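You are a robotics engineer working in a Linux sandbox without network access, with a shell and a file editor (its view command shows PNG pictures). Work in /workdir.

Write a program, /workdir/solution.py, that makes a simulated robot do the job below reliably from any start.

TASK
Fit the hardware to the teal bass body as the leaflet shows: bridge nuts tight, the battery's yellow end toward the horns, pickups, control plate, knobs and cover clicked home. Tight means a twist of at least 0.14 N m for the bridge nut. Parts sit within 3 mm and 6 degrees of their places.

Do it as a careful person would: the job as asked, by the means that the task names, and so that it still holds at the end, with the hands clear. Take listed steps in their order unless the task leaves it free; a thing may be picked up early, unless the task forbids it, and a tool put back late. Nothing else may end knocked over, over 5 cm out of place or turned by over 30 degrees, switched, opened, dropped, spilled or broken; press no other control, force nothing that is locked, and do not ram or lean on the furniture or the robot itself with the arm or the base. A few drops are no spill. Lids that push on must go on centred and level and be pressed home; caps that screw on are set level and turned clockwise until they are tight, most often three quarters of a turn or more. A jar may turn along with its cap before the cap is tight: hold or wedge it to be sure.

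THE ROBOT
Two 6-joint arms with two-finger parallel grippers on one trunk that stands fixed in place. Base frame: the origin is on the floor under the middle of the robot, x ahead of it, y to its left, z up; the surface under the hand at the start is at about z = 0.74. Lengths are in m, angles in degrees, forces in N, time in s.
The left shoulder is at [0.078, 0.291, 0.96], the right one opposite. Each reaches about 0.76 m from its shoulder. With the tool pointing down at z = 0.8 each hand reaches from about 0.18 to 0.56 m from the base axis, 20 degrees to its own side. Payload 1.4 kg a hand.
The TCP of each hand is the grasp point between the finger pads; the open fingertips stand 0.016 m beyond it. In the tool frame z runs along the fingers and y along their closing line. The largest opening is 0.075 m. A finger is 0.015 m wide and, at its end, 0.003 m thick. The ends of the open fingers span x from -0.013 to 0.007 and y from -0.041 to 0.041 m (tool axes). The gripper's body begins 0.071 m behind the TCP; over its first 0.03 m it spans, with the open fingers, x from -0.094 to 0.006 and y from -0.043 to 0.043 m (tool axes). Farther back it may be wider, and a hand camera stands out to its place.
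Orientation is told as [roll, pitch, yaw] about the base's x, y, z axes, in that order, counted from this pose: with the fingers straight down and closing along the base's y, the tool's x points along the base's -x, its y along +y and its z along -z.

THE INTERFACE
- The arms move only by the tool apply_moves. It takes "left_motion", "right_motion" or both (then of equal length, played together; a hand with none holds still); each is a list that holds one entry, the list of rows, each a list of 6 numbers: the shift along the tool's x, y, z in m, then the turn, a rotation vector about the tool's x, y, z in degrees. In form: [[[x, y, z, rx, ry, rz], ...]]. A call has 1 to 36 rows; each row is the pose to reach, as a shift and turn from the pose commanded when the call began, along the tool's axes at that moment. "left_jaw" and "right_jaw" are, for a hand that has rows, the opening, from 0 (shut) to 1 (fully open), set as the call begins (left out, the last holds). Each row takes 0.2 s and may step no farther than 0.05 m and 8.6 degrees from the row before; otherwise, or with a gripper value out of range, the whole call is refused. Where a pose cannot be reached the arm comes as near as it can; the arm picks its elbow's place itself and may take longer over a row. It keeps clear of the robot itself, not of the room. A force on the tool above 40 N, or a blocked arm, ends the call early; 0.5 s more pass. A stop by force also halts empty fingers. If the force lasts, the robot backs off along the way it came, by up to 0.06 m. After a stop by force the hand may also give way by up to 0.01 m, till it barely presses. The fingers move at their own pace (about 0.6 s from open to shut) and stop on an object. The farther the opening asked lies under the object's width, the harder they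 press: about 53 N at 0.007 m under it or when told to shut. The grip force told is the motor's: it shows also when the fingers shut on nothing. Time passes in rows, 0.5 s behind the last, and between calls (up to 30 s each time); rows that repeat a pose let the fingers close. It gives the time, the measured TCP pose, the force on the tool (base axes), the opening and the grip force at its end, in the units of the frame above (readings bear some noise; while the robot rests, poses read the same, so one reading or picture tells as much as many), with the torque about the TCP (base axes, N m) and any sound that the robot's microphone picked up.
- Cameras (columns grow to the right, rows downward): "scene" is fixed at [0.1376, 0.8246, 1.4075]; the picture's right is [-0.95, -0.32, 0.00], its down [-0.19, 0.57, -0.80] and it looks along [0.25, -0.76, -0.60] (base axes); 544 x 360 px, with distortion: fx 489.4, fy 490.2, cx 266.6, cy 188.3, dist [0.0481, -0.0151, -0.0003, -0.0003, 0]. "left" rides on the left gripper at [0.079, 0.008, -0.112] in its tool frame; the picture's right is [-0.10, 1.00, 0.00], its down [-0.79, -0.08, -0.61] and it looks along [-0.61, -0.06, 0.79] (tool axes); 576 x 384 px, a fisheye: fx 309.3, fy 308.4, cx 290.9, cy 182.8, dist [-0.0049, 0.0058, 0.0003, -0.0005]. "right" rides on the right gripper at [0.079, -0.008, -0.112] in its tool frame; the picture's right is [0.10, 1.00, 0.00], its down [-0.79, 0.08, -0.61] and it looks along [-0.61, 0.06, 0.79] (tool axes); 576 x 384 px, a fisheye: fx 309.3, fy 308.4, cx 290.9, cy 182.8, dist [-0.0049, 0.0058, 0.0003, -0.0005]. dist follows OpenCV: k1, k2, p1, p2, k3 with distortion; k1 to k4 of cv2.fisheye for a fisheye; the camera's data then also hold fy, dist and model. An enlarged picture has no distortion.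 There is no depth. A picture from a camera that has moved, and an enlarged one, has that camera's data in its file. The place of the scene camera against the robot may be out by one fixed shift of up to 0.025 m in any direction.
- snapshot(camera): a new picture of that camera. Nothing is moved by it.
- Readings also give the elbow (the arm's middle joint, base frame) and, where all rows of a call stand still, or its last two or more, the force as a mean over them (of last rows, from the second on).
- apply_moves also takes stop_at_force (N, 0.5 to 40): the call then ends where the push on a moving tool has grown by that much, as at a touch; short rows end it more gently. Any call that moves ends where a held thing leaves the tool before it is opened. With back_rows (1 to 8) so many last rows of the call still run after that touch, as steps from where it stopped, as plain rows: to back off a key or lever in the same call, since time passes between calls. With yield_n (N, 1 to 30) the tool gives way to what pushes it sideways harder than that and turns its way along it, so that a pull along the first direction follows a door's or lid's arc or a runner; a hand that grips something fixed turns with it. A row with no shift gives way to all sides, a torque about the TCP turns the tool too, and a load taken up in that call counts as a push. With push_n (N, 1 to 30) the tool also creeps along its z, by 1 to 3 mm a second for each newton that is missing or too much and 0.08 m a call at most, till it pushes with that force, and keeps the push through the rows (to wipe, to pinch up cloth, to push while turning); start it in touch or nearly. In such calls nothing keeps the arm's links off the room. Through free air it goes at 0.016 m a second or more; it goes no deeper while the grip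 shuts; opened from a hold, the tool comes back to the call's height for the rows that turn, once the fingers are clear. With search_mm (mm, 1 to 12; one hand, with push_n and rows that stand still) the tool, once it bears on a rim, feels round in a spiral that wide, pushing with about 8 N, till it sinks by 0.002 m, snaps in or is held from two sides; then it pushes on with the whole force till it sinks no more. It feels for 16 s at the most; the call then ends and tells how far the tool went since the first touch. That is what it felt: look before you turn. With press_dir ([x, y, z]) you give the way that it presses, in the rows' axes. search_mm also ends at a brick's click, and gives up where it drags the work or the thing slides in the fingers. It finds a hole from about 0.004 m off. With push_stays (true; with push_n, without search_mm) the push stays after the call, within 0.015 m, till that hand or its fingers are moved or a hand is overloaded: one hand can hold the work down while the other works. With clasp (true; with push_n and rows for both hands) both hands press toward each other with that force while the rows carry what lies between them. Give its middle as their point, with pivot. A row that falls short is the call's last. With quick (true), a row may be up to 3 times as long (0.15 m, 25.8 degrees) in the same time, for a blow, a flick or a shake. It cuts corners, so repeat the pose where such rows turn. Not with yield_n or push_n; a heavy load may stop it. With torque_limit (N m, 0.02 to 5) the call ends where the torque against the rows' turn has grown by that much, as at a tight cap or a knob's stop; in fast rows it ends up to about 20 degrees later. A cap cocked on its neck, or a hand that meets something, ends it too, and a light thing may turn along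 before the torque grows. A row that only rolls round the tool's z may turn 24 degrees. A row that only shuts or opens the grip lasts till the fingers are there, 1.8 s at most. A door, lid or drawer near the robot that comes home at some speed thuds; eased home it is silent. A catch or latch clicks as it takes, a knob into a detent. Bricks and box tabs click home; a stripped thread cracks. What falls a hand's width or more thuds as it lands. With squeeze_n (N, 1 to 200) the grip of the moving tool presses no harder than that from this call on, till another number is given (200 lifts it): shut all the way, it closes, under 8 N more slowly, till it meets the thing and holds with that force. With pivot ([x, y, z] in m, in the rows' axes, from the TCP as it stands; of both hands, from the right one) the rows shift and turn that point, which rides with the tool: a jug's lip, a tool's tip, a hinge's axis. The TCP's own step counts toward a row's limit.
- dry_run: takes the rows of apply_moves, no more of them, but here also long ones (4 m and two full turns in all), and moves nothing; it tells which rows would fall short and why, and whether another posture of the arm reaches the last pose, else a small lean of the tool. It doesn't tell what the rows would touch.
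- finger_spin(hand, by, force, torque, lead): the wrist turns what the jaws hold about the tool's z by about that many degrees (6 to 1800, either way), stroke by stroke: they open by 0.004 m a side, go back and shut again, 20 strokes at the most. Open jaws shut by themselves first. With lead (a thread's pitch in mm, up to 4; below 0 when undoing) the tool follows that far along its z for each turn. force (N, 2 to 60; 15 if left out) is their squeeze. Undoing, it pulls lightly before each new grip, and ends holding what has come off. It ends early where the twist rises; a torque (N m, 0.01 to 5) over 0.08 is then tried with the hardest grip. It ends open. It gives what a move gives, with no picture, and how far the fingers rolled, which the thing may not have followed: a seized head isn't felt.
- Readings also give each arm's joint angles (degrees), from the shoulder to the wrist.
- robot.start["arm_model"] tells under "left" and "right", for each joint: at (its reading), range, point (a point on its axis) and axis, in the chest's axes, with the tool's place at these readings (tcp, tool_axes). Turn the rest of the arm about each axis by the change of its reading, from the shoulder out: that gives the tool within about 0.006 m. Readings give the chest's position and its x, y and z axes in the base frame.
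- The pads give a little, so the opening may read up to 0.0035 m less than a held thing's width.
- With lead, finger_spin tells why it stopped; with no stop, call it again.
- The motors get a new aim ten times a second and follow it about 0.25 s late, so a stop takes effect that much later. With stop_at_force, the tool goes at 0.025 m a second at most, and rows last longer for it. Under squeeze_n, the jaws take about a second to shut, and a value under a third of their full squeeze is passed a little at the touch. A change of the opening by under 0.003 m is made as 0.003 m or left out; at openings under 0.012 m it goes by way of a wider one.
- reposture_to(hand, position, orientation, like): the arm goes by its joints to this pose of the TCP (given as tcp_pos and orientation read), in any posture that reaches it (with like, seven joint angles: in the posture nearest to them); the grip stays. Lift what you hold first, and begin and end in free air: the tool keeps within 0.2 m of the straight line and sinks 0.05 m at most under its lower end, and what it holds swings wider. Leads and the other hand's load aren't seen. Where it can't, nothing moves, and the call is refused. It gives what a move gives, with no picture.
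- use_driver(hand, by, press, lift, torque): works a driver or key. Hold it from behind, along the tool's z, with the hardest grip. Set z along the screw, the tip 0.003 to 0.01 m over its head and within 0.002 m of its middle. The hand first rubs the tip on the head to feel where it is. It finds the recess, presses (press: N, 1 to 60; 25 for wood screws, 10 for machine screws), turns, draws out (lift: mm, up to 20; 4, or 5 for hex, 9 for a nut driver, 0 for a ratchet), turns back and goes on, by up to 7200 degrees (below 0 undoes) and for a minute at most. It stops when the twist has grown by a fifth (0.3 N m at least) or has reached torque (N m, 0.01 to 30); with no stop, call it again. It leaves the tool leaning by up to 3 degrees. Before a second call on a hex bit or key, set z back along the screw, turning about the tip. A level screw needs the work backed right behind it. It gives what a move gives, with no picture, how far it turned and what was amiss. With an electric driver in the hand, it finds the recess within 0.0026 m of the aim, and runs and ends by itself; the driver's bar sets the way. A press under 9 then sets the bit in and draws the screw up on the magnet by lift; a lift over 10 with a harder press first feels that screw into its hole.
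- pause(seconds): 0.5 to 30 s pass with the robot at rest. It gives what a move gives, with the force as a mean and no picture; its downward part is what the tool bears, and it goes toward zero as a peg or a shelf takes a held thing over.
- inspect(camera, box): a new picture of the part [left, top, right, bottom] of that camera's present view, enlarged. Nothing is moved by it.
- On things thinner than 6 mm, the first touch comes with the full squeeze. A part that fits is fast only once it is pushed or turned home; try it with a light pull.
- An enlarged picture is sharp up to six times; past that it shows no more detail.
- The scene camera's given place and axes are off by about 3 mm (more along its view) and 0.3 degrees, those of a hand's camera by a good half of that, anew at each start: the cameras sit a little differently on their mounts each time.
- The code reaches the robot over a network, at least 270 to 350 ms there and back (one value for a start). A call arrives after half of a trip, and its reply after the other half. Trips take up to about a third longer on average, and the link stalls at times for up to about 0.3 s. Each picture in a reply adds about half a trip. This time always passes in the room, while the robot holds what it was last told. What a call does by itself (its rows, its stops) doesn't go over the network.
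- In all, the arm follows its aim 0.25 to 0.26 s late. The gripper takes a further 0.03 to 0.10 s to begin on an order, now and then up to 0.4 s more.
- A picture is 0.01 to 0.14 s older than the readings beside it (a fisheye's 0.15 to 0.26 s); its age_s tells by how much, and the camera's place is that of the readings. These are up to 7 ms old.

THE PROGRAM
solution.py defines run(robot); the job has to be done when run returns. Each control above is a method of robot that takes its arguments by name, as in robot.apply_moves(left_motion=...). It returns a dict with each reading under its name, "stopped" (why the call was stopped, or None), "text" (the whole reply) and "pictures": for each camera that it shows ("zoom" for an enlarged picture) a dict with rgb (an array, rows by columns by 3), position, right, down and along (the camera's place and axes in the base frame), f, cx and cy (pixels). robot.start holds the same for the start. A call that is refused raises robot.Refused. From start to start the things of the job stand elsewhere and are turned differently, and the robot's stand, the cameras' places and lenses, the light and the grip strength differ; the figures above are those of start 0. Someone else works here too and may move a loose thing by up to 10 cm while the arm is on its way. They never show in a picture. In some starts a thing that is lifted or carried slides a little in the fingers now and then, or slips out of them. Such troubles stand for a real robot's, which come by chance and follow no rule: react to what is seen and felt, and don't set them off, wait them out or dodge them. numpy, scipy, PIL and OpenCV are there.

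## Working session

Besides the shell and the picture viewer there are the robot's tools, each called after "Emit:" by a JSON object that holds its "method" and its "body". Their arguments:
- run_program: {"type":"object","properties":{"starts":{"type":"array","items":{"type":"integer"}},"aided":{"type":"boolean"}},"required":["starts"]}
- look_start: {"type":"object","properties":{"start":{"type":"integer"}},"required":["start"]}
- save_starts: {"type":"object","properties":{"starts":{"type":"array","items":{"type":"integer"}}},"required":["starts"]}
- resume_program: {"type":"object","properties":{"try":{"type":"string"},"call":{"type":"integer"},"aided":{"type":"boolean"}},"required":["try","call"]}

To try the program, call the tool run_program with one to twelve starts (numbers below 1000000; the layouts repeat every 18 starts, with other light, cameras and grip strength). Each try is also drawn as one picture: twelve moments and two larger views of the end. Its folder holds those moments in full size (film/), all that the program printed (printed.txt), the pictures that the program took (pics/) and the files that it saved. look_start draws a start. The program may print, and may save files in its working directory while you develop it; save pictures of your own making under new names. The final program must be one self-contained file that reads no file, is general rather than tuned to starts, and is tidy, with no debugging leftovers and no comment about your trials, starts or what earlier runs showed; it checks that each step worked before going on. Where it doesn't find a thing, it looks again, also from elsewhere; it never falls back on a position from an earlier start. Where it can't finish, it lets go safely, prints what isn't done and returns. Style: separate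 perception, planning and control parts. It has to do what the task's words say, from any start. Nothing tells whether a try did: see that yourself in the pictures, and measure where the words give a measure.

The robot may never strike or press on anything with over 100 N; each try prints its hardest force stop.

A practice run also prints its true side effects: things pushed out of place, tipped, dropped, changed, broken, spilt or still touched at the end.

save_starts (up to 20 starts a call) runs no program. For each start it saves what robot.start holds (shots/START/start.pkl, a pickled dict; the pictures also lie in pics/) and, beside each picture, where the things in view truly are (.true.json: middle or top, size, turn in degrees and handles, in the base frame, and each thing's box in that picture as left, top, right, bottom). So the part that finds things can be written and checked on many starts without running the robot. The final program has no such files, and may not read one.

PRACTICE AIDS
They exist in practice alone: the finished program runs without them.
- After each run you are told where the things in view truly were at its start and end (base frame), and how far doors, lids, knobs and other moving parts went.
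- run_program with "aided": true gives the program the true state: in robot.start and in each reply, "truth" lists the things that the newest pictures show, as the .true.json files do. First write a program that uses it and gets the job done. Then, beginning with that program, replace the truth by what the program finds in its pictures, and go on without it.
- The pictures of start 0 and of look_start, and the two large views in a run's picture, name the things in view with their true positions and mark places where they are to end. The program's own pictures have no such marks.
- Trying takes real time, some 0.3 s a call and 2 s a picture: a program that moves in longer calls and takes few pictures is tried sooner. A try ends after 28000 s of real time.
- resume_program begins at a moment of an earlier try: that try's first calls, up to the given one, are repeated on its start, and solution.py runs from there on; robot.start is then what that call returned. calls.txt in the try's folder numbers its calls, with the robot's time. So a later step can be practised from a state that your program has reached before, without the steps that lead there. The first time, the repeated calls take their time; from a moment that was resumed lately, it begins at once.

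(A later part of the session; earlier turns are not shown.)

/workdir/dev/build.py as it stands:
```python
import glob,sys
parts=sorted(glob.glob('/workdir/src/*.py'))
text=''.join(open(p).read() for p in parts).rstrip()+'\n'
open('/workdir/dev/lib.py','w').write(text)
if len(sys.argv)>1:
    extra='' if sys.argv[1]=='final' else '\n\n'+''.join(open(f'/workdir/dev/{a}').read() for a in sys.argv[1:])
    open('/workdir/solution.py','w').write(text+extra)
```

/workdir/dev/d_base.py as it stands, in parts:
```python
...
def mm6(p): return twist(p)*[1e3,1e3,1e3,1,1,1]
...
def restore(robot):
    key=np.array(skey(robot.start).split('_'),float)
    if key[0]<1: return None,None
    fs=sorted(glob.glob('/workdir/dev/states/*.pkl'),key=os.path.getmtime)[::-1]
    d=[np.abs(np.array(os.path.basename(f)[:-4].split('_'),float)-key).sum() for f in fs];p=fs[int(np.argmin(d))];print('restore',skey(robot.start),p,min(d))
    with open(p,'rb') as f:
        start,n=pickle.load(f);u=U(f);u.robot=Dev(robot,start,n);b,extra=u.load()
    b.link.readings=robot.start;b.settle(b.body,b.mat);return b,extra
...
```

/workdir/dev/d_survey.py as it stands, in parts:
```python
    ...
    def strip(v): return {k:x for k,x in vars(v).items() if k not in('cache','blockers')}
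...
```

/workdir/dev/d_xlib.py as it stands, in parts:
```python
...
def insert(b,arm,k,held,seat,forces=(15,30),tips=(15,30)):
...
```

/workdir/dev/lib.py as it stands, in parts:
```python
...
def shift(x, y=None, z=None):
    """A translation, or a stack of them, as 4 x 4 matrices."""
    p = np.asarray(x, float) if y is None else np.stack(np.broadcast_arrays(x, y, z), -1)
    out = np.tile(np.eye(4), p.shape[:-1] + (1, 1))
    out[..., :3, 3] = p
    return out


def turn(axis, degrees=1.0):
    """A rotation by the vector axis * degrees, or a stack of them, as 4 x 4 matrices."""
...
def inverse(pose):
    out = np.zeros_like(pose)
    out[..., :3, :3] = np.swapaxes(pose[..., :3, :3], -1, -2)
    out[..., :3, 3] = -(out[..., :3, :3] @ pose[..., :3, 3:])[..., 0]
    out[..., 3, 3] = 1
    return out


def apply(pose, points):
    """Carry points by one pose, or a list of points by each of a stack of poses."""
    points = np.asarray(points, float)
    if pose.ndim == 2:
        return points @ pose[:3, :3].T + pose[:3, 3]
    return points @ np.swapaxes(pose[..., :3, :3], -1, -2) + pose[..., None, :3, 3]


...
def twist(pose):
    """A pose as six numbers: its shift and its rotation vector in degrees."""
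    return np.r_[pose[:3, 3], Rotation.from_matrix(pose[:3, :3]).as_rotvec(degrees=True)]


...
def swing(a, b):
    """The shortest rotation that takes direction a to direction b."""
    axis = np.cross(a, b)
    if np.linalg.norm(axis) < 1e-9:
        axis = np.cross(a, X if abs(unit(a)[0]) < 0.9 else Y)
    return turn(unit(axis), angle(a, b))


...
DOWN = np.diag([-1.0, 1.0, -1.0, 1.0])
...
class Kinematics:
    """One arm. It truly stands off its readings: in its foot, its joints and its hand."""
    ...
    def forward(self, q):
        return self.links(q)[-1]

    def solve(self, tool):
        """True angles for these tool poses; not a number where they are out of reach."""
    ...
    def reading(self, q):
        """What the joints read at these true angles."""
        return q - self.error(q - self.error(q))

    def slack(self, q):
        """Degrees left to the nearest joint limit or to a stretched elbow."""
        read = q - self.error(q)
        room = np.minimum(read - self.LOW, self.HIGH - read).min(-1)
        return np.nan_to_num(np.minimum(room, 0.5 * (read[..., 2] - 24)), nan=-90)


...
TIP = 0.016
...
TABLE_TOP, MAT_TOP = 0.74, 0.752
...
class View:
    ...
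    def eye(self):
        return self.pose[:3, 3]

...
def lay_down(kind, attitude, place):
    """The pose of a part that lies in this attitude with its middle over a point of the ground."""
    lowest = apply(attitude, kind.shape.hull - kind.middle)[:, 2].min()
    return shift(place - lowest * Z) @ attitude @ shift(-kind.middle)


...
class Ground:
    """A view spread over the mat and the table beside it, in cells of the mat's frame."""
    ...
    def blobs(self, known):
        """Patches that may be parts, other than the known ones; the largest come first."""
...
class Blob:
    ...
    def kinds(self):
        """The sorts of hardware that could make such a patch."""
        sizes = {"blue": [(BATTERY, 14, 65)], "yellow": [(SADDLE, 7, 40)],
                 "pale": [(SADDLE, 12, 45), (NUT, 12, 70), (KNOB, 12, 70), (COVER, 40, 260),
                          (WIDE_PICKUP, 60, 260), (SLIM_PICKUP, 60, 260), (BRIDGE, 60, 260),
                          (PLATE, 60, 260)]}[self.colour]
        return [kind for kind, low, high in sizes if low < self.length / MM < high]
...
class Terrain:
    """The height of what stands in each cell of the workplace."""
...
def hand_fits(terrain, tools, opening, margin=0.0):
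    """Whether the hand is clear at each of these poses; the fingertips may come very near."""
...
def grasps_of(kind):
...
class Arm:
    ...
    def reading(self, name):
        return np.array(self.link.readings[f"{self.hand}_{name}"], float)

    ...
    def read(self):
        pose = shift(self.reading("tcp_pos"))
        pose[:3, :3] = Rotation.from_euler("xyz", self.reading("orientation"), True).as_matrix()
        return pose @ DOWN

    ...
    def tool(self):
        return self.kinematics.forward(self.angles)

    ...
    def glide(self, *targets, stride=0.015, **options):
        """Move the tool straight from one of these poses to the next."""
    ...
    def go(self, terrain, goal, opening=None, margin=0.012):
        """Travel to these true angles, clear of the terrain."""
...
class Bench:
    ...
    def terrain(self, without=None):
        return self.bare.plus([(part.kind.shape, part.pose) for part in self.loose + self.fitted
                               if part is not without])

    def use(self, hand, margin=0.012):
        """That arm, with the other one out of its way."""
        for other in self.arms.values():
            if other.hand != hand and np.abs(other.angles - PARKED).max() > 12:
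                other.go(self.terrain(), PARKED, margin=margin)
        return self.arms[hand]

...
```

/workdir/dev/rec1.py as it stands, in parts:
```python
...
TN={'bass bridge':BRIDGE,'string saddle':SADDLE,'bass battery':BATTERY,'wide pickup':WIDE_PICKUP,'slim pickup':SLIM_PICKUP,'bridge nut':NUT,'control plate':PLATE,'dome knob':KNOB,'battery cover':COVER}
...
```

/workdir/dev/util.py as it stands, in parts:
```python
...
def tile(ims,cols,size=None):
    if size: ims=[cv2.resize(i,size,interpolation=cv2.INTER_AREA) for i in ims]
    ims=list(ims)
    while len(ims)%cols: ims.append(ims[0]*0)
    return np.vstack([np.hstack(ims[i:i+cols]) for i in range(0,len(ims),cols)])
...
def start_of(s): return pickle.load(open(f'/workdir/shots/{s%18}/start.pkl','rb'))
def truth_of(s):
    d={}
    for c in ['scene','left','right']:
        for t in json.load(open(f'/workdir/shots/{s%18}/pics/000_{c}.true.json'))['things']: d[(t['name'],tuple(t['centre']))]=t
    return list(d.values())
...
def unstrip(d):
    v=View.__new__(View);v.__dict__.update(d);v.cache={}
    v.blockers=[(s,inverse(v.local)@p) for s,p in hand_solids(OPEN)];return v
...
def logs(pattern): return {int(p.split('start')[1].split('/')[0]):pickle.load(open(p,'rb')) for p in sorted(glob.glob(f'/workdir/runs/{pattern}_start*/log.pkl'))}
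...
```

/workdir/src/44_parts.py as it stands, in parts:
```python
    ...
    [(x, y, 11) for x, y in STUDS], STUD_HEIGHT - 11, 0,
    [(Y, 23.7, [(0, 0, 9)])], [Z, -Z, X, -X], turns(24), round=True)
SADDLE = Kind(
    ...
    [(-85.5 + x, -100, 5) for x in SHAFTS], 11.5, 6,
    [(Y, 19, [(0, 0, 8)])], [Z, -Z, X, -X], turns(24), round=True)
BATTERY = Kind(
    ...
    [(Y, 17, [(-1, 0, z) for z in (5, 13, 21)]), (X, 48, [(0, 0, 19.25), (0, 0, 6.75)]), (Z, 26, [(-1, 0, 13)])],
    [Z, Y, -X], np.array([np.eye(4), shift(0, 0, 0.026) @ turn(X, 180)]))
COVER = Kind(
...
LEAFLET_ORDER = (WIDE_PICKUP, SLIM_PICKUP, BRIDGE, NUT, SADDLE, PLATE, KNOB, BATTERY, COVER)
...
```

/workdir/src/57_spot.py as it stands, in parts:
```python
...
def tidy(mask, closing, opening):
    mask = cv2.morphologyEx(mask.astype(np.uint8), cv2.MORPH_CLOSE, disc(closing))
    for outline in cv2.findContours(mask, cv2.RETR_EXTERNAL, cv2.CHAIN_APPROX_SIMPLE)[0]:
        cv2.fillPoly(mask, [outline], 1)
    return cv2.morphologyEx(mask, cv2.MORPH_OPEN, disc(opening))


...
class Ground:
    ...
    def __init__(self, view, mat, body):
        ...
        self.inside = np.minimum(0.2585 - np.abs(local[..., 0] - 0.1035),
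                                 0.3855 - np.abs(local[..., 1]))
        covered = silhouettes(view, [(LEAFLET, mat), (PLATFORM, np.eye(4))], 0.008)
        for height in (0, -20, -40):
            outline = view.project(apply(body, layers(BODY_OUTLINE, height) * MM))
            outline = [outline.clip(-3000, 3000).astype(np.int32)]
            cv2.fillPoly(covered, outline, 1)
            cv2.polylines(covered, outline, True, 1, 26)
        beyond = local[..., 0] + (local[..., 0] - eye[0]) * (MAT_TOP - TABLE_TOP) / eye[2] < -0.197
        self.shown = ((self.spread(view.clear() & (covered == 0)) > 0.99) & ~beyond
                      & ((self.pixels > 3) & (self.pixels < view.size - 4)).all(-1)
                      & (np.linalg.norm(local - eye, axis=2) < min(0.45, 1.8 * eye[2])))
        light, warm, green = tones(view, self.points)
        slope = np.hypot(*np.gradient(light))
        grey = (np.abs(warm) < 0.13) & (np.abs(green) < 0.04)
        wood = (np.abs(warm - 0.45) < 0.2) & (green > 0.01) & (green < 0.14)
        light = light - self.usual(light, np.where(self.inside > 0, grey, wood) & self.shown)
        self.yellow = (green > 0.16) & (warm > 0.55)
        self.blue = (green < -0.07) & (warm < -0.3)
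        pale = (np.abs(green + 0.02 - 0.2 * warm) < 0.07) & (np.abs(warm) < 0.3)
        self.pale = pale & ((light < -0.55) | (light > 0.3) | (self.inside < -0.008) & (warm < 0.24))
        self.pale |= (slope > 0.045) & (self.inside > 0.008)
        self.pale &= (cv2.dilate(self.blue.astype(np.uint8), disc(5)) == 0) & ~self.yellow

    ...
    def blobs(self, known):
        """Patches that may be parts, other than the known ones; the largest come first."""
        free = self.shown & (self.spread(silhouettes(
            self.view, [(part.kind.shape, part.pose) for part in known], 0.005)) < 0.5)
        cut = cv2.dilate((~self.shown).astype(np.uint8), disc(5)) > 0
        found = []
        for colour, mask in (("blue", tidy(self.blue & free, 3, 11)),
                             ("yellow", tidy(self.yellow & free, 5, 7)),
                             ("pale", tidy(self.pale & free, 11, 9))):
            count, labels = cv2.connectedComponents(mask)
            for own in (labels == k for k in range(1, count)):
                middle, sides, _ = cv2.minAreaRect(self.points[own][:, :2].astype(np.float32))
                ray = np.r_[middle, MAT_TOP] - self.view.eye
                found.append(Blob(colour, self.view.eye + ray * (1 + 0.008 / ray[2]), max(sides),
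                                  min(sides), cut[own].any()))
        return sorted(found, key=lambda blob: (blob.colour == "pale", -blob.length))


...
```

View /workdir/start0/pics/000_scene.png

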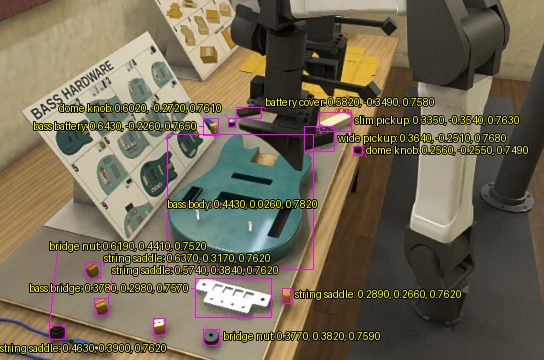

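```bash
cd /workdir
python3 - <<'E'
import re
p='src/57_spot.py';s=open(p).read()
s=s.replace("tidy(self.pale & free, 11, 9)","tidy(self.pale & free, 7, 9)").replace("slope > 0.045","slope > 0.07").replace("< -0.197","< -0.188").replace("(green > 0.16) & (warm > 0.55)","(green > 0.2) & (warm > 0.55)")
s=s.replace("((light < -0.55) | (light > 0.3) |","((light < -0.45) | (light > 0.3) | (warm < -0.09)\n                            |")
open(p,'w').write(s)
p='src/44_parts.py';s=open(p).read()
s=s.replace("[Z, Y, -X], np.array","[Z, Y, X], np.array")
s=s.replace("[(Y, 23.7, [(0, 0, 9)])]","[(Y, 23.7, [(0, 0, 9)]), (Z, 13.8, [(0, 0, 6.9)])]").replace("[(Y, 19, [(0, 0, 8)])]","[(Y, 19, [(0, 0, 8)]), (Z, 19, [(0, 0, 9.5)])]")
open(p,'w').write(s)
E
python3 dev/build.py; cd dev; cat rec1.py sp1.py; export OMP_NUM_THREADS=1 OPENBLAS_NUM_THREADS=1; python3 - <<'E'
from util import *
flat=Terrain(np.full(Terrain.GRID.shape,MAT_TOP,np.float32))
for k in LEAFLET_ORDER:
    t=time.time();g=grasps_of(k);t=time.time()-t
    out=[]
    for up in k.faces:
        pose=lay_down(k,swing(up,Z),np.array([.4,0,MAT_TOP]))
        tools=(pose@k.twins[:,None]@g.tool[None]).reshape(-1,4,4);w=np.tile(g.width,len(k.twins))
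        keep=(abs(tools[:,2,1])<.2)&(tools[:,2,2]<.1)
        f=hand_fits(flat,tools[keep],w[keep]+.011)
        pitch=np.degrees(np.arcsin(tools[keep][f][:,2,0]))
        out.append((up.round(1).tolist(),int(f.sum()),(pitch.min().round(),pitch.max().round()) if f.any() else None))
    print(k.name,len(g.cost),'%.1fs'%t,np.unique((g.width*1e3).round(1),return_counts=True),out)
E
```

```text
import sys;sys.path.insert(0,'/workdir/dev')
from util import *
from multiprocessing import Pool
TN={'bass bridge':BRIDGE,'string saddle':SADDLE,'bass battery':BATTERY,'wide pickup':WIDE_PICKUP,'slim pickup':SLIM_PICKUP,'bridge nut':NUT,'control plate':PLATE,'dome knob':KNOB,'battery cover':COVER}
L={**logs('029'),**logs('030')}
def check(k,pose,t,c):
    tilt=angle(pose[:3,2],Z);d=(apply(pose,k.middle)-c)*1e3
    yaw=0 if k.round or t['tilt']>45 else (heading(pose[:3,0])-t['yaw']+90)%180-90
    dt=tilt-t['tilt']
    if k is BATTERY: dt=min(tilt,180-tilt)
    return d,dt,yaw
def job(s):
    l=L[s];T=Terrain.around(l['mat'],l['body']);out=[];bl=[(PLATFORM,np.eye(4),.003),(LEAFLET,l['mat'],.003)]
    for i,(vs,t,c) in enumerate(l['close']):
        k=TN[t['name']]
        if len(sys.argv)>1 and not any(a in k.name for a in sys.argv[1:]): continue
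        vs=[unstrip(d) for d in vs];t0=time.time()
        f=recognise(k,vs,c+[.002,-.002,0],.006,T,bl)
        d,dt,dy=check(k,f.pose,t,c)
        other=None
        bad=np.linalg.norm(d)>6.5 or abs(dt)>5 or abs(dy)>5
        out.append(dict(s=s,i=i,kind=k.name,pose=f.pose,poses=f.poses,bad=bad,line='%d.%d %s T%d d%s dt %.0f dy %.0f E %.0f sup %.2f col %.2f sure %.1f  %.1fs'%(s,i,k.name,t['tilt'],d.round(1),dt,dy,f.evidence*1e3,f.support,f.colour,f.sureness,time.time()-t0),sup=f.support,E=f.evidence,time=time.time()-t0,margin=1*(f.sureness<.5 or f.colour<.6 or not f.credible)))
    return out
if __name__=='__main__':
    R=sum(Pool(2).map(job,list(L)),[]);pickle.dump(R,open('/tmp/rec1.pkl','wb'));ims=[];K={k.name:k for k in LEAFLET_ORDER}
    for r in R:
        if r['bad'] or r['margin']>.92:
            print('BAD' if r['bad'] else 'close',r['line'])
        if r['bad']: ims+=[cv2.resize(overlay(unstrip(d),[(K[r['kind']].shape,p)],text='%d.%d'%(r['s'],r['i'])),(320,320),interpolation=cv2.INTER_AREA) for d,p in zip(L[r['s']]['close'][r['i']][0],r['poses'])]
    for k in K:
        m=[r for r in R if r['kind']==k and not r['bad']]
        if m: print(k,len(m),'sup',np.percentile([r['sup'] for r in m],[0,20,50]).round(2),'E',np.percentile([r['E']*1e3 for r in m],[0,20,50]).round(0),'t',np.mean([r['time'] for r in m]).round(1))
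    if ims: save('/tmp/a.png',tile(ims[:30],6))
import sys;sys.path.insert(0,'/workdir/dev')
from util import *
L={**logs('029'),**logs('030')}
for s in map(int,sys.argv[1:]):
    l=L[s];ims=[]
    for d in l['survey']:
        v=unstrip(d);t=time.time();g=Ground(v,l['mat'],l['body']);B=g.blobs([]);t=time.time()-t
        im=overlay(v,[],text='%.1f'%t)
        for m,c in((g.pale,(255,0,255)),(g.yellow,(255,0,0)),(g.blue,(0,255,255))):
            p=g.pixels[m&g.shown].round().astype(int);im[p[:,1],p[:,0]]=c
        sh=np.zeros(im.shape[:2],np.uint8);p=g.pixels[g.shown].round().astype(int);sh[p[:,1],p[:,0]]=1;sh=cv2.morphologyEx(sh,cv2.MORPH_CLOSE,disc(5));im[sh==0]//=2
        for b in B: cv2.circle(im,tuple(v.project(b.point).astype(int).tolist()),int(b.length/2*v.scale(b.point)),(255,255,255) if b.cut else (0,255,0),1)
        ims.append(im)
    save('/tmp/a.png',tile(ims,3))
wide pickup 1701 0.4s (array([32., 36.]), array([ 566, 1135])) [([0.0, 0.0, 1.0], 600, (np.float64(-53.0), np.float64(38.0))), ([-0.0, -0.0, -1.0], 344, (np.float64(-53.0), np.float64(30.0))), ([1.0, 0.0, 0.0], 296, (np.float64(-53.0), np.float64(38.0))), ([0.0, 1.0, 0.0], 1065, (np.float64(-68.0), np.float64(60.0)))]
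slim pickup 1705 0.5s (array([20., 32.]), array([1135,  570])) [([0.0, 0.0, 1.0], 600, (np.float64(-53.0), np.float64(38.0))), ([-0.0, -0.0, -1.0], 344, (np.float64(-53.0), np.float64(30.0))), ([1.0, 0.0, 0.0], 136, (np.float64(-53.0), np.float64(30.0))), ([0.0, 1.0, 0.0], 1069, (np.float64(-68.0), np.float64(60.0)))]
bridge 566 0.2s (array([48.]), array([566])) [([0.0, 0.0, 1.0], 28, (np.float64(-30.0), np.float64(30.0)))]
bridge nut 576 0.2s (array([13.8, 23.7]), array([288, 288])) [([0.0, 0.0, 1.0], 624, (np.float64(-53.0), np.float64(30.0))), ([-0.0, -0.0, -1.0], 48, (np.float64(-0.0), np.float64(0.0))), ([1.0, 0.0, 0.0], 1248, (np.float64(-53.0), np.float64(30.0))), ([-1.0, -0.0, -0.0], 1248, (np.float64(-53.0), np.float64(30.0)))]
saddle 1152 0.3s (array([14.6, 16. , 20. ]), array([288, 576, 288])) [([0.0, 0.0, 1.0], 236, (np.float64(-53.0), np.float64(30.0))), ([-0.0, -0.0, -1.0], 148, (np.float64(-53.0), np.float64(30.0))), ([1.0, 0.0, 0.0], 72, (np.float64(-30.0), np.float64(30.0))), ([0.0, 1.0, 0.0], 84, (np.float64(-23.0), np.float64(23.0)))]
control plate 392 0.8s (array([22.2, 29.8, 45.8]), array([ 90, 288,  14])) [([0.0, 0.0, 1.0], 180, (np.float64(-53.0), np.float64(38.0))), ([0.0, 1.0, 0.2], 42, (np.float64(-56.0), np.float64(7.0)))]
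knob 576 0.4s (array([19.]), array([576])) [([0.0, 0.0, 1.0], 432, (np.float64(-30.0), np.float64(30.0))), ([-0.0, -0.0, -1.0], 1008, (np.float64(-53.0), np.float64(30.0))), ([1.0, 0.0, 0.0], 780, (np.float64(-53.0), np.float64(30.0))), ([-1.0, -0.0, -0.0], 780, (np.float64(-53.0), np.float64(30.0)))]
battery 1728 0.8s (array([17., 26., 48.]), array([864, 288, 576])) [([0.0, 0.0, 1.0], 420, (np.float64(-53.0), np.float64(38.0))), ([0.0, 1.0, 0.0], 132, (np.float64(-38.0), np.float64(30.0))), ([1.0, 0.0, 0.0], 608, (np.float64(-53.0), np.float64(38.0)))]
battery cover 1728 0.4s (array([31.5, 63. ]), array([864, 864])) [([0.0, 0.0, 1.0], 128, (np.float64(-53.0), np.float64(30.0))), ([-0.0, -0.0, -1.0], 128, (np.float64(-53.0), np.float64(30.0))), ([0.0, 1.0, 0.0], 432, (np.float64(-53.0), np.float64(30.0)))]
```

```bash
cd /workdir && cat > dev/d_x4.py <<'E'
def jac(K,q):
    T=K.forward(q);return np.array([np.r_[(K.forward(q+1e-3*e)-T)[:3,3],np.radians(twist(K.forward(q+1e-3*e)@inverse(T))[3:])]/np.radians(1e-3) for e in np.eye(6)]).T
def run(robot):
    b,_=restore(robot);arm=b.use('right');K=arm.kinematics;rows=[]
    p=apply(b.body,[.06,0,0])
    for yaw,tilt in((20,0),(40,30),(-30,25),(100,-20)):
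        tool=shift(p+.02*Z)@turn(Z,yaw)@turn(Y,-tilt)@DOWN@shift(0,0,-TIP)
        q=K.solve(tool)
        if not K.slack(q)>3: print('skip');continue
        arm.go(b.terrain(),q,0.,.004)
        for dz in(.018,.024,.032,.042,.052):
            r=arm.glide(shift(0,0,-dz)@tool,stride=.006,settle=4,bearing=True)
            w=np.r_[arm.reading('force'),arm.reading('ft_torque')];tau=-jac(K.ideal,arm.joints).T@w
            print(mm6(arm.tool@inverse(tool))[3:],(arm.tool-tool)[:3,3]*1e3,w,'lead',arm.lead,'tau',tau,r['stopped']);rows.append((arm.lead,tau))
        arm.glide(shift(0,0,.02)@tool)
    L,T=np.array(rows).transpose(1,0,2)
    for j in range(6):
        k=np.polyfit(np.radians(L[:,j]),T[:,j],1);print(j,k,np.std(T[:,j]-np.polyval(k,np.radians(L[:,j]))))
E
python3 dev/build.py d_base.py d_x4.py; ls runs | tail -12
```

```text
027_start14
028_start14
029_start2
029_start7
030_start18
030_start21
030_start23
030_start26
030_start27
030_start29
030_start31
030_start34
```

Emit:
{"method": "resume_program", "body": {"try": "030_start18", "call": 68}}

```text
start 18: the program ran to its end; ended at 221 s after 23 calls; force stops 0; side effects: none; picture: runs/031_start18/film.png
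truly, at the start (base frame, m): bass body middle [0.443, 0.026, 0.782], turned -90.0 degrees; bass bridge middle [0.378, 0.298, 0.757], turned -90.0 degrees; string saddle middle [0.463, 0.39, 0.762], turned 31.0 degrees; string saddle middle [0.289, 0.266, 0.762], turned 104.0 degrees; string saddle middle [0.574, 0.384, 0.762], turned -132.0 degrees; string saddle middle [0.637, 0.317, 0.762], turned -106.0 degrees; bass battery middle [0.643, -0.226, 0.765], turned 145.0 degrees; wide pickup middle [0.364, -0.251, 0.768], turned 136.0 degrees; slim pickup middle [0.335, -0.354, 0.763], turned 113.0 degrees; bridge nut middle [0.377, 0.382, 0.759], turned -147.0 degrees; bridge nut middle [0.619, 0.441, 0.752], turned -2.0 degrees; control plate middle [0.466, -0.309, 0.766], turned 81.0 degrees; dome knob middle [0.529, -0.265, 0.761], turned 176.0 degrees; dome knob middle [0.602, -0.272, 0.761], turned 150.0 degrees; dome knob middle [0.256, -0.255, 0.749], turned -121.0 degrees; battery cover middle [0.582, -0.349, 0.758], turned -141.0 degrees
truly, at the end (base frame, m): bass body middle [0.443, 0.026, 0.782], turned -90.0 degrees; bass bridge middle [0.378, 0.298, 0.757], turned -90.0 degrees; string saddle middle [0.463, 0.39, 0.762], turned 31.0 degrees; string saddle middle [0.289, 0.266, 0.762], turned 104.0 degrees; string saddle middle [0.574, 0.384, 0.762], turned -132.0 degrees; string saddle middle [0.637, 0.317, 0.762], turned -106.0 degrees; bass battery middle [0.643, -0.226, 0.765], turned 145.0 degrees; wide pickup middle [0.364, -0.251, 0.768], turned 136.0 degrees; slim pickup middle [0.335, -0.354, 0.763], turned 113.0 degrees; bridge nut middle [0.377, 0.382, 0.759], turned -147.0 degrees; bridge nut middle [0.619, 0.441, 0.752], turned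 -2.0 degrees; control plate middle [0.466, -0.309, 0.766], turned 81.0 degrees; dome knob middle [0.529, -0.265, 0.761], turned 176.0 degrees; dome knob middle [0.602, -0.272, 0.761], turned 150.0 degrees; dome knob middle [0.256, -0.255, 0.749], turned -121.0 degrees; battery cover middle [0.582, -0.349, 0.758], turned -141.0 degrees
0.01 -0.3 ] tau [-0.33  1.51  1.11  0.39  0.12 -0.05] None
[ 0.3  -0.4  -0.12] [ -0.06   0.45 -19.01] [ 4.    3.7   6.2  -0.1   0.03  0.01] lead [-0.08  1.83  0.39 -1.38 -0.   -0.31] tau [-0.39  3.49  2.57  0.91  0.18 -0.1 ] None
[ 0.33 -0.49 -0.22] [  0.34   0.04 -19.19] [ 7.7   6.4  10.2  -0.18  0.05 -0.01] lead [-0.03  2.5   1.33 -2.9   0.06 -0.34] tau [-0.45  5.91  4.52  1.76  0.24 -0.18] None
[ 0.37 -0.59 -0.12] [ -0.37   0.64 -19.89] [ 2.    1.6  10.9  -0.09  0.    0.02] lead [-0.02  3.41  1.68 -4.06  0.06 -0.35] tau [-0.11  5.2   2.85  0.06  0.12 -0.03] None
[ 0.01 -0.14  0.07] [  0.23  -0.18 -15.14] [ 0.    0.1   3.    0.    0.04 -0.04] lead [ 0.14  0.81  0.18 -0.54 -0.28 -0.07] tau [ 0.    1.29  0.85  0.21  0.04 -0.06] None
[ 0.07 -0.22  0.07] [  0.42  -0.08 -15.43] [-1.4  -1.    5.7  -0.05  0.09 -0.03] lead [ 0.18  1.52  0.48 -1.44 -0.28  0.16] tau [ 0.05  2.14  0.9  -0.07  0.03 -0.05] None
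[ 0.2  -0.38 -0.03] [  0.71   0.61 -15.81] [-2.8  -3.8   9.6  -0.07  0.08  0.03] lead [ 0.16  2.47  0.82 -2.54 -0.34  0.14] tau [ 0.7   3.44  1.03 -0.39 -0.18  0.06] None
[ 0.5  -0.9   0.03] [  3.18   1.8  -16.34] [-4.1  -3.9  12.3  -0.16  0.13 -0.01] lead [ 0.17  3.55  1.33 -3.52 -0.31  0.19] tau [ 0.45  4.39  1.32 -0.5  -0.11  0.01] None
[ 1.26 -1.97 -0.22] [  6.8    4.66 -16.7 ] [-6.   -5.7  16.6  -0.08  0.14  0.02] lead [ 0.14  4.72  1.39 -3.44 -0.42 -0.04] tau [ 0.63  6.01  1.71 -0.62 -0.06  0.01] None
[-0.15 -0.18 -0.06] [  0.27  -0.76 -15.58] [ 2.3   1.1   2.5  -0.06  0.06  0.  ] lead [ 0.17  0.71  0.15 -0.48 -0.43  0.18] tau [ 0.19  1.4   1.39  0.57 -0.15 -0.06] None
[-0.15 -0.18 -0.06] [  0.27  -0.86 -15.87] [ 2.2   2.2   4.4  -0.02  0.09 -0.01] lead [ 0.2   1.25  0.58 -1.44 -0.51  0.19] tau [-0.25  2.33  2.07  0.75  0.01 -0.11] None
[-0.2  -0.26  0.04] [  0.06  -0.25 -16.17] [ 2.    1.3   8.4   0.02  0.08 -0.01] lead [ 0.11  1.97  1.15 -2.69 -0.6   0.21] tau [ 0.04  4.03  2.88  0.69 -0.17 -0.09] None
[-0.04 -0.7   0.3 ] [  0.64  -1.28 -16.78] [-0.1  -0.4  11.4   0.06  0.07 -0.06] lead [ 0.07  3.4   0.78 -3.15 -0.68  0.62] tau [ 0.19  4.98  2.77  0.14 -0.24 -0.04] None
[-0.37 -0.52  0.53] [  0.65  -1.06 -17.32] [-4.4  -4.1  14.5   0.05  0.05 -0.06] lead [ 0.07  4.12  1.84 -5.18 -0.79  0.84] tau [ 0.46  5.49  1.65 -1.18 -0.42  0.2 ] None
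skip
0 [112.86  -0.07] 0.28656648217011543
1 [74.97  0.49] 0.7605893325626878
2 [53.72  1.03] 1.0274557698626796
3 [9.97 0.53] 0.6781044745020312
4 [29.52  0.11] 0.08659543973046285
5 [ 7.94 -0.04] 0.06979670913522532
```

```bash
cd /workdir && cat runs/031_start18/printed.txt | head -8; tail -22 runs/031_start18/calls.txt | cut -c1-260 | head -9
```

```text
restore 161.3_5502_1978_8830_1746_-4341_9750 /workdir/dev/states/161.3_5500_1980_8830_1744_-4342_9750.pkl 7.0
[-0.02 -0.09 -0.12] [  0.25  -0.12 -16.26] [-2.4  -1.4   0.3   0.02  0.   -0.01] lead [-0.1   0.18  0.31 -0.44  0.17 -0.23] tau [-0.08 -0.27 -0.63 -0.67  0.04  0.01] None
[ 0.17 -0.34 -0.12] [  0.24   0.16 -18.62] [ 1.6   1.9   2.7  -0.06  0.02  0.01] lead [-0.07  1.17 -0.17 -0.34  0.01 -0.3 ] tau [-0.33  1.51  1.11  0.39  0.12 -0.05] None
[ 0.3  -0.4  -0.12] [ -0.06   0.45 -19.01] [ 4.    3.7   6.2  -0.1   0.03  0.01] lead [-0.08  1.83  0.39 -1.38 -0.   -0.31] tau [-0.39  3.49  2.57  0.91  0.18 -0.1 ] None
[ 0.33 -0.49 -0.22] [  0.34   0.04 -19.19] [ 7.7   6.4  10.2  -0.18  0.05 -0.01] lead [-0.03  2.5   1.33 -2.9   0.06 -0.34] tau [-0.45  5.91  4.52  1.76  0.24 -0.18] None
[ 0.37 -0.59 -0.12] [ -0.37   0.64 -19.89] [ 2.    1.6  10.9  -0.09  0.    0.02] lead [-0.02  3.41  1.68 -4.06  0.06 -0.35] tau [-0.11  5.2   2.85  0.06  0.12 -0.03] None
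[ 0.01 -0.14  0.07] [  0.23  -0.18 -15.14] [ 0.    0.1   3.    0.    0.04 -0.04] lead [ 0.14  0.81  0.18 -0.54 -0.28 -0.07] tau [ 0.    1.29  0.85  0.21  0.04 -0.06] None
[ 0.07 -0.22  0.07] [  0.42  -0.08 -15.43] [-1.4  -1.    5.7  -0.05  0.09 -0.03] lead [ 0.18  1.52  0.48 -1.44 -0.28  0.16] tau [ 0.05  2.14  0.9  -0.07  0.03 -0.05] None
70 166.9 s apply_moves
71 171.3 s apply_moves
72 173.7 s apply_moves
73 175.7 s apply_moves
74 177.7 s apply_moves
75 180.1 s apply_moves
76 183.2 s apply_moves
77 185.4 s apply_moves
78 187.8 s apply_moves
```

```bash
cd /workdir/dev && python3 - <<'E'
from util import *
l=logs('030')[18];K=Kinematics(start_of(0),'right');p=apply(l['body'],[.06,0,0])
def jac(K,q):
    T=K.forward(q)@shift(0,0,TIP);return np.array([(K.forward(q+1e-3*e)@shift(0,0,TIP)-T)[:3,3]/np.radians(1e-3) for e in np.eye(6)]).T
for yaw,tilt in((20,0),(40,30),(-30,25)):
    tool=shift(p)@turn(Z,yaw)@turn(Y,-tilt)@DOWN@shift(0,0,-TIP);q=K.solve(tool);J=jac(K,q);lead=np.radians(K.solve(shift(0,0,-.034)@tool)-q)
    print(q)
    for kp in([80,80,80,10,10,10],[80,80,80,20,20,10],[80,80,80,40,30,10],[80,80,80,80,80,80]):
        C=J@np.diag(1/np.array(kp))@J.T;F=np.linalg.solve(C,J@lead);dq=lead-J.T@F/kp
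        print('  ',kp,'F on tool',-F,'dq',np.degrees(dq),'pitch',np.degrees(dq[1:4].sum()).round(2))
E
```

```text
[33.1  65.72 42.64 71.64 90.   13.1 ]
   [80, 80, 80, 10, 10, 10] F on tool [-0.63 -0.78 10.64] dq [-0.1  -1.41  2.66 -1.94 -0.28 -0.13] pitch -0.7
   [80, 80, 80, 20, 20, 10] F on tool [-2.55 -1.96 11.92] dq [-0.06 -1.55  2.92 -2.14 -0.21 -0.24] pitch -0.77
   [80, 80, 80, 40, 30, 10] F on tool [-5.84 -4.1  14.13] dq [-0.03 -1.79  3.36 -2.47 -0.19 -0.47] pitch -0.9
   [80, 80, 80, 80, 80, 80] F on tool [-10.97  -7.57  17.62] dq [-0.02 -2.17  4.07 -2.97 -0.08 -0.11] pitch -1.07
[ 33.6   34.75 102.95  12.45  86.8   -5.55]
   [80, 80, 80, 10, 10, 10] F on tool [-8.59 -6.26 18.62] dq [-0.11 -0.27  0.67 -0.88 -0.24  0.18] pitch -0.47
   [80, 80, 80, 20, 20, 10] F on tool [-11.51  -8.21  20.62] dq [-0.1  -0.49  1.21 -1.58 -0.18  0.28] pitch -0.86
   [80, 80, 80, 40, 30, 10] F on tool [-15.49 -10.92  23.35] dq [-0.1  -0.79  1.95 -2.54 -0.15  0.4 ] pitch -1.38
   [80, 80, 80, 80, 80, 80] F on tool [-20.03 -13.83  26.43] dq [-0.04 -1.13  2.78 -3.61 -0.09  0.07] pitch -1.96
[ 38.55  45.63  80.47  44.23 113.16  66.56]
   [80, 80, 80, 10, 10, 10] F on tool [-4.51 -1.49 13.41] dq [ 0.44 -0.38  0.9  -1.1   1.04 -0.89] pitch -0.57
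   [80, 80, 80, 20, 20, 10] F on tool [-6.52 -3.19 15.03] dq [ 0.35 -0.58  1.26 -1.57  0.76 -1.52] pitch -0.89
   [80, 80, 80, 40, 30, 10] F on tool [-9.69 -5.43 17.37] dq [ 0.33 -0.87  1.81 -2.27  0.63 -2.41] pitch -1.33
   [80, 80, 80, 80, 80, 80] F on tool [-14.65  -9.43  21.3 ] dq [ 0.16 -1.36  2.69 -2.86  0.36 -0.49] pitch -1.54
```

```bash
cd /workdir
python3 dev/build.py; cd dev; cat > sp3.py <<'E'
import sys;sys.path.insert(0,'/workdir/dev')
from util import *
from rec1 import L,TN,Pool
def job(s):
    l=L[s];B=[];t0=time.time()
    for d in l['survey']: B+=[b for b in Ground(unstrip(d),l['mat'],l['body']).blobs([]) if b.kinds()]
    out=[];used=set()
    for _,t,c in l['close']:
        k=TN[t['name']];near=[i for i,b in enumerate(B) if np.linalg.norm((b.point-c)[:2])<max(.015,k.size/2.5)];used|=set(near)
        if not any(k in B[i].kinds() for i in near): out.append('  missed %s %s T%d %s'%(k.name,c.round(3),t['tilt'],[(b.colour,int(b.length*1e3),b.cut,int(1e3*np.linalg.norm((b.point-c)[:2]))) for b in B if np.linalg.norm((b.point-c)[:2])<.07]))
    return '%d: %d blobs, %d false, %.1fs\n'%(s,len(B),len(B)-len(used),time.time()-t0)+'\n'.join(out)
if __name__=='__main__':
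    for o in Pool(2).imap(job,list(L)): print(o.strip())
    print({t['name']:t['size'] for s in range(18) for t in truth_of(s) if t['name'] not in TN})
E
export OMP_NUM_THREADS=1 OPENBLAS_NUM_THREADS=1; python3 sp3.py; python3 sp1.py 2
```

```text
2: 66 blobs, 15 false, 2.5s
7: 54 blobs, 13 false, 2.7s
  missed saddle [0.17 0.16 0.75] T90 [('yellow', 20, np.True_, 15)]
18: 68 blobs, 16 false, 2.4s
  missed control plate [ 0.47 -0.31  0.77] T78 [('pale', 33, np.False_, 47), ('pale', 26, np.True_, 27), ('pale', 20, np.False_, 3), ('pale', 20, np.False_, 47), ('pale', 13, np.True_, 39), ('pale', 36, np.True_, 46), ('pale', 27, np.True_, 37), ('pale', 23, np.False_, 4), ('pale', 34, np.True_, 44)]
  missed knob [ 0.26 -0.26  0.75] T180 []
21: 73 blobs, 18 false, 2.7s
23: 74 blobs, 9 false, 2.1s
26: 57 blobs, 13 false, 2.5s
27: 66 blobs, 16 false, 2.1s
29: 56 blobs, 12 false, 2.2s
31: 76 blobs, 23 false, 2.3s
34: 63 blobs, 9 false, 2.0s
  missed bridge nut [0.27 0.1  0.75] T90 []
{'bass body': [0.402, 0.27, 0.061]}
```

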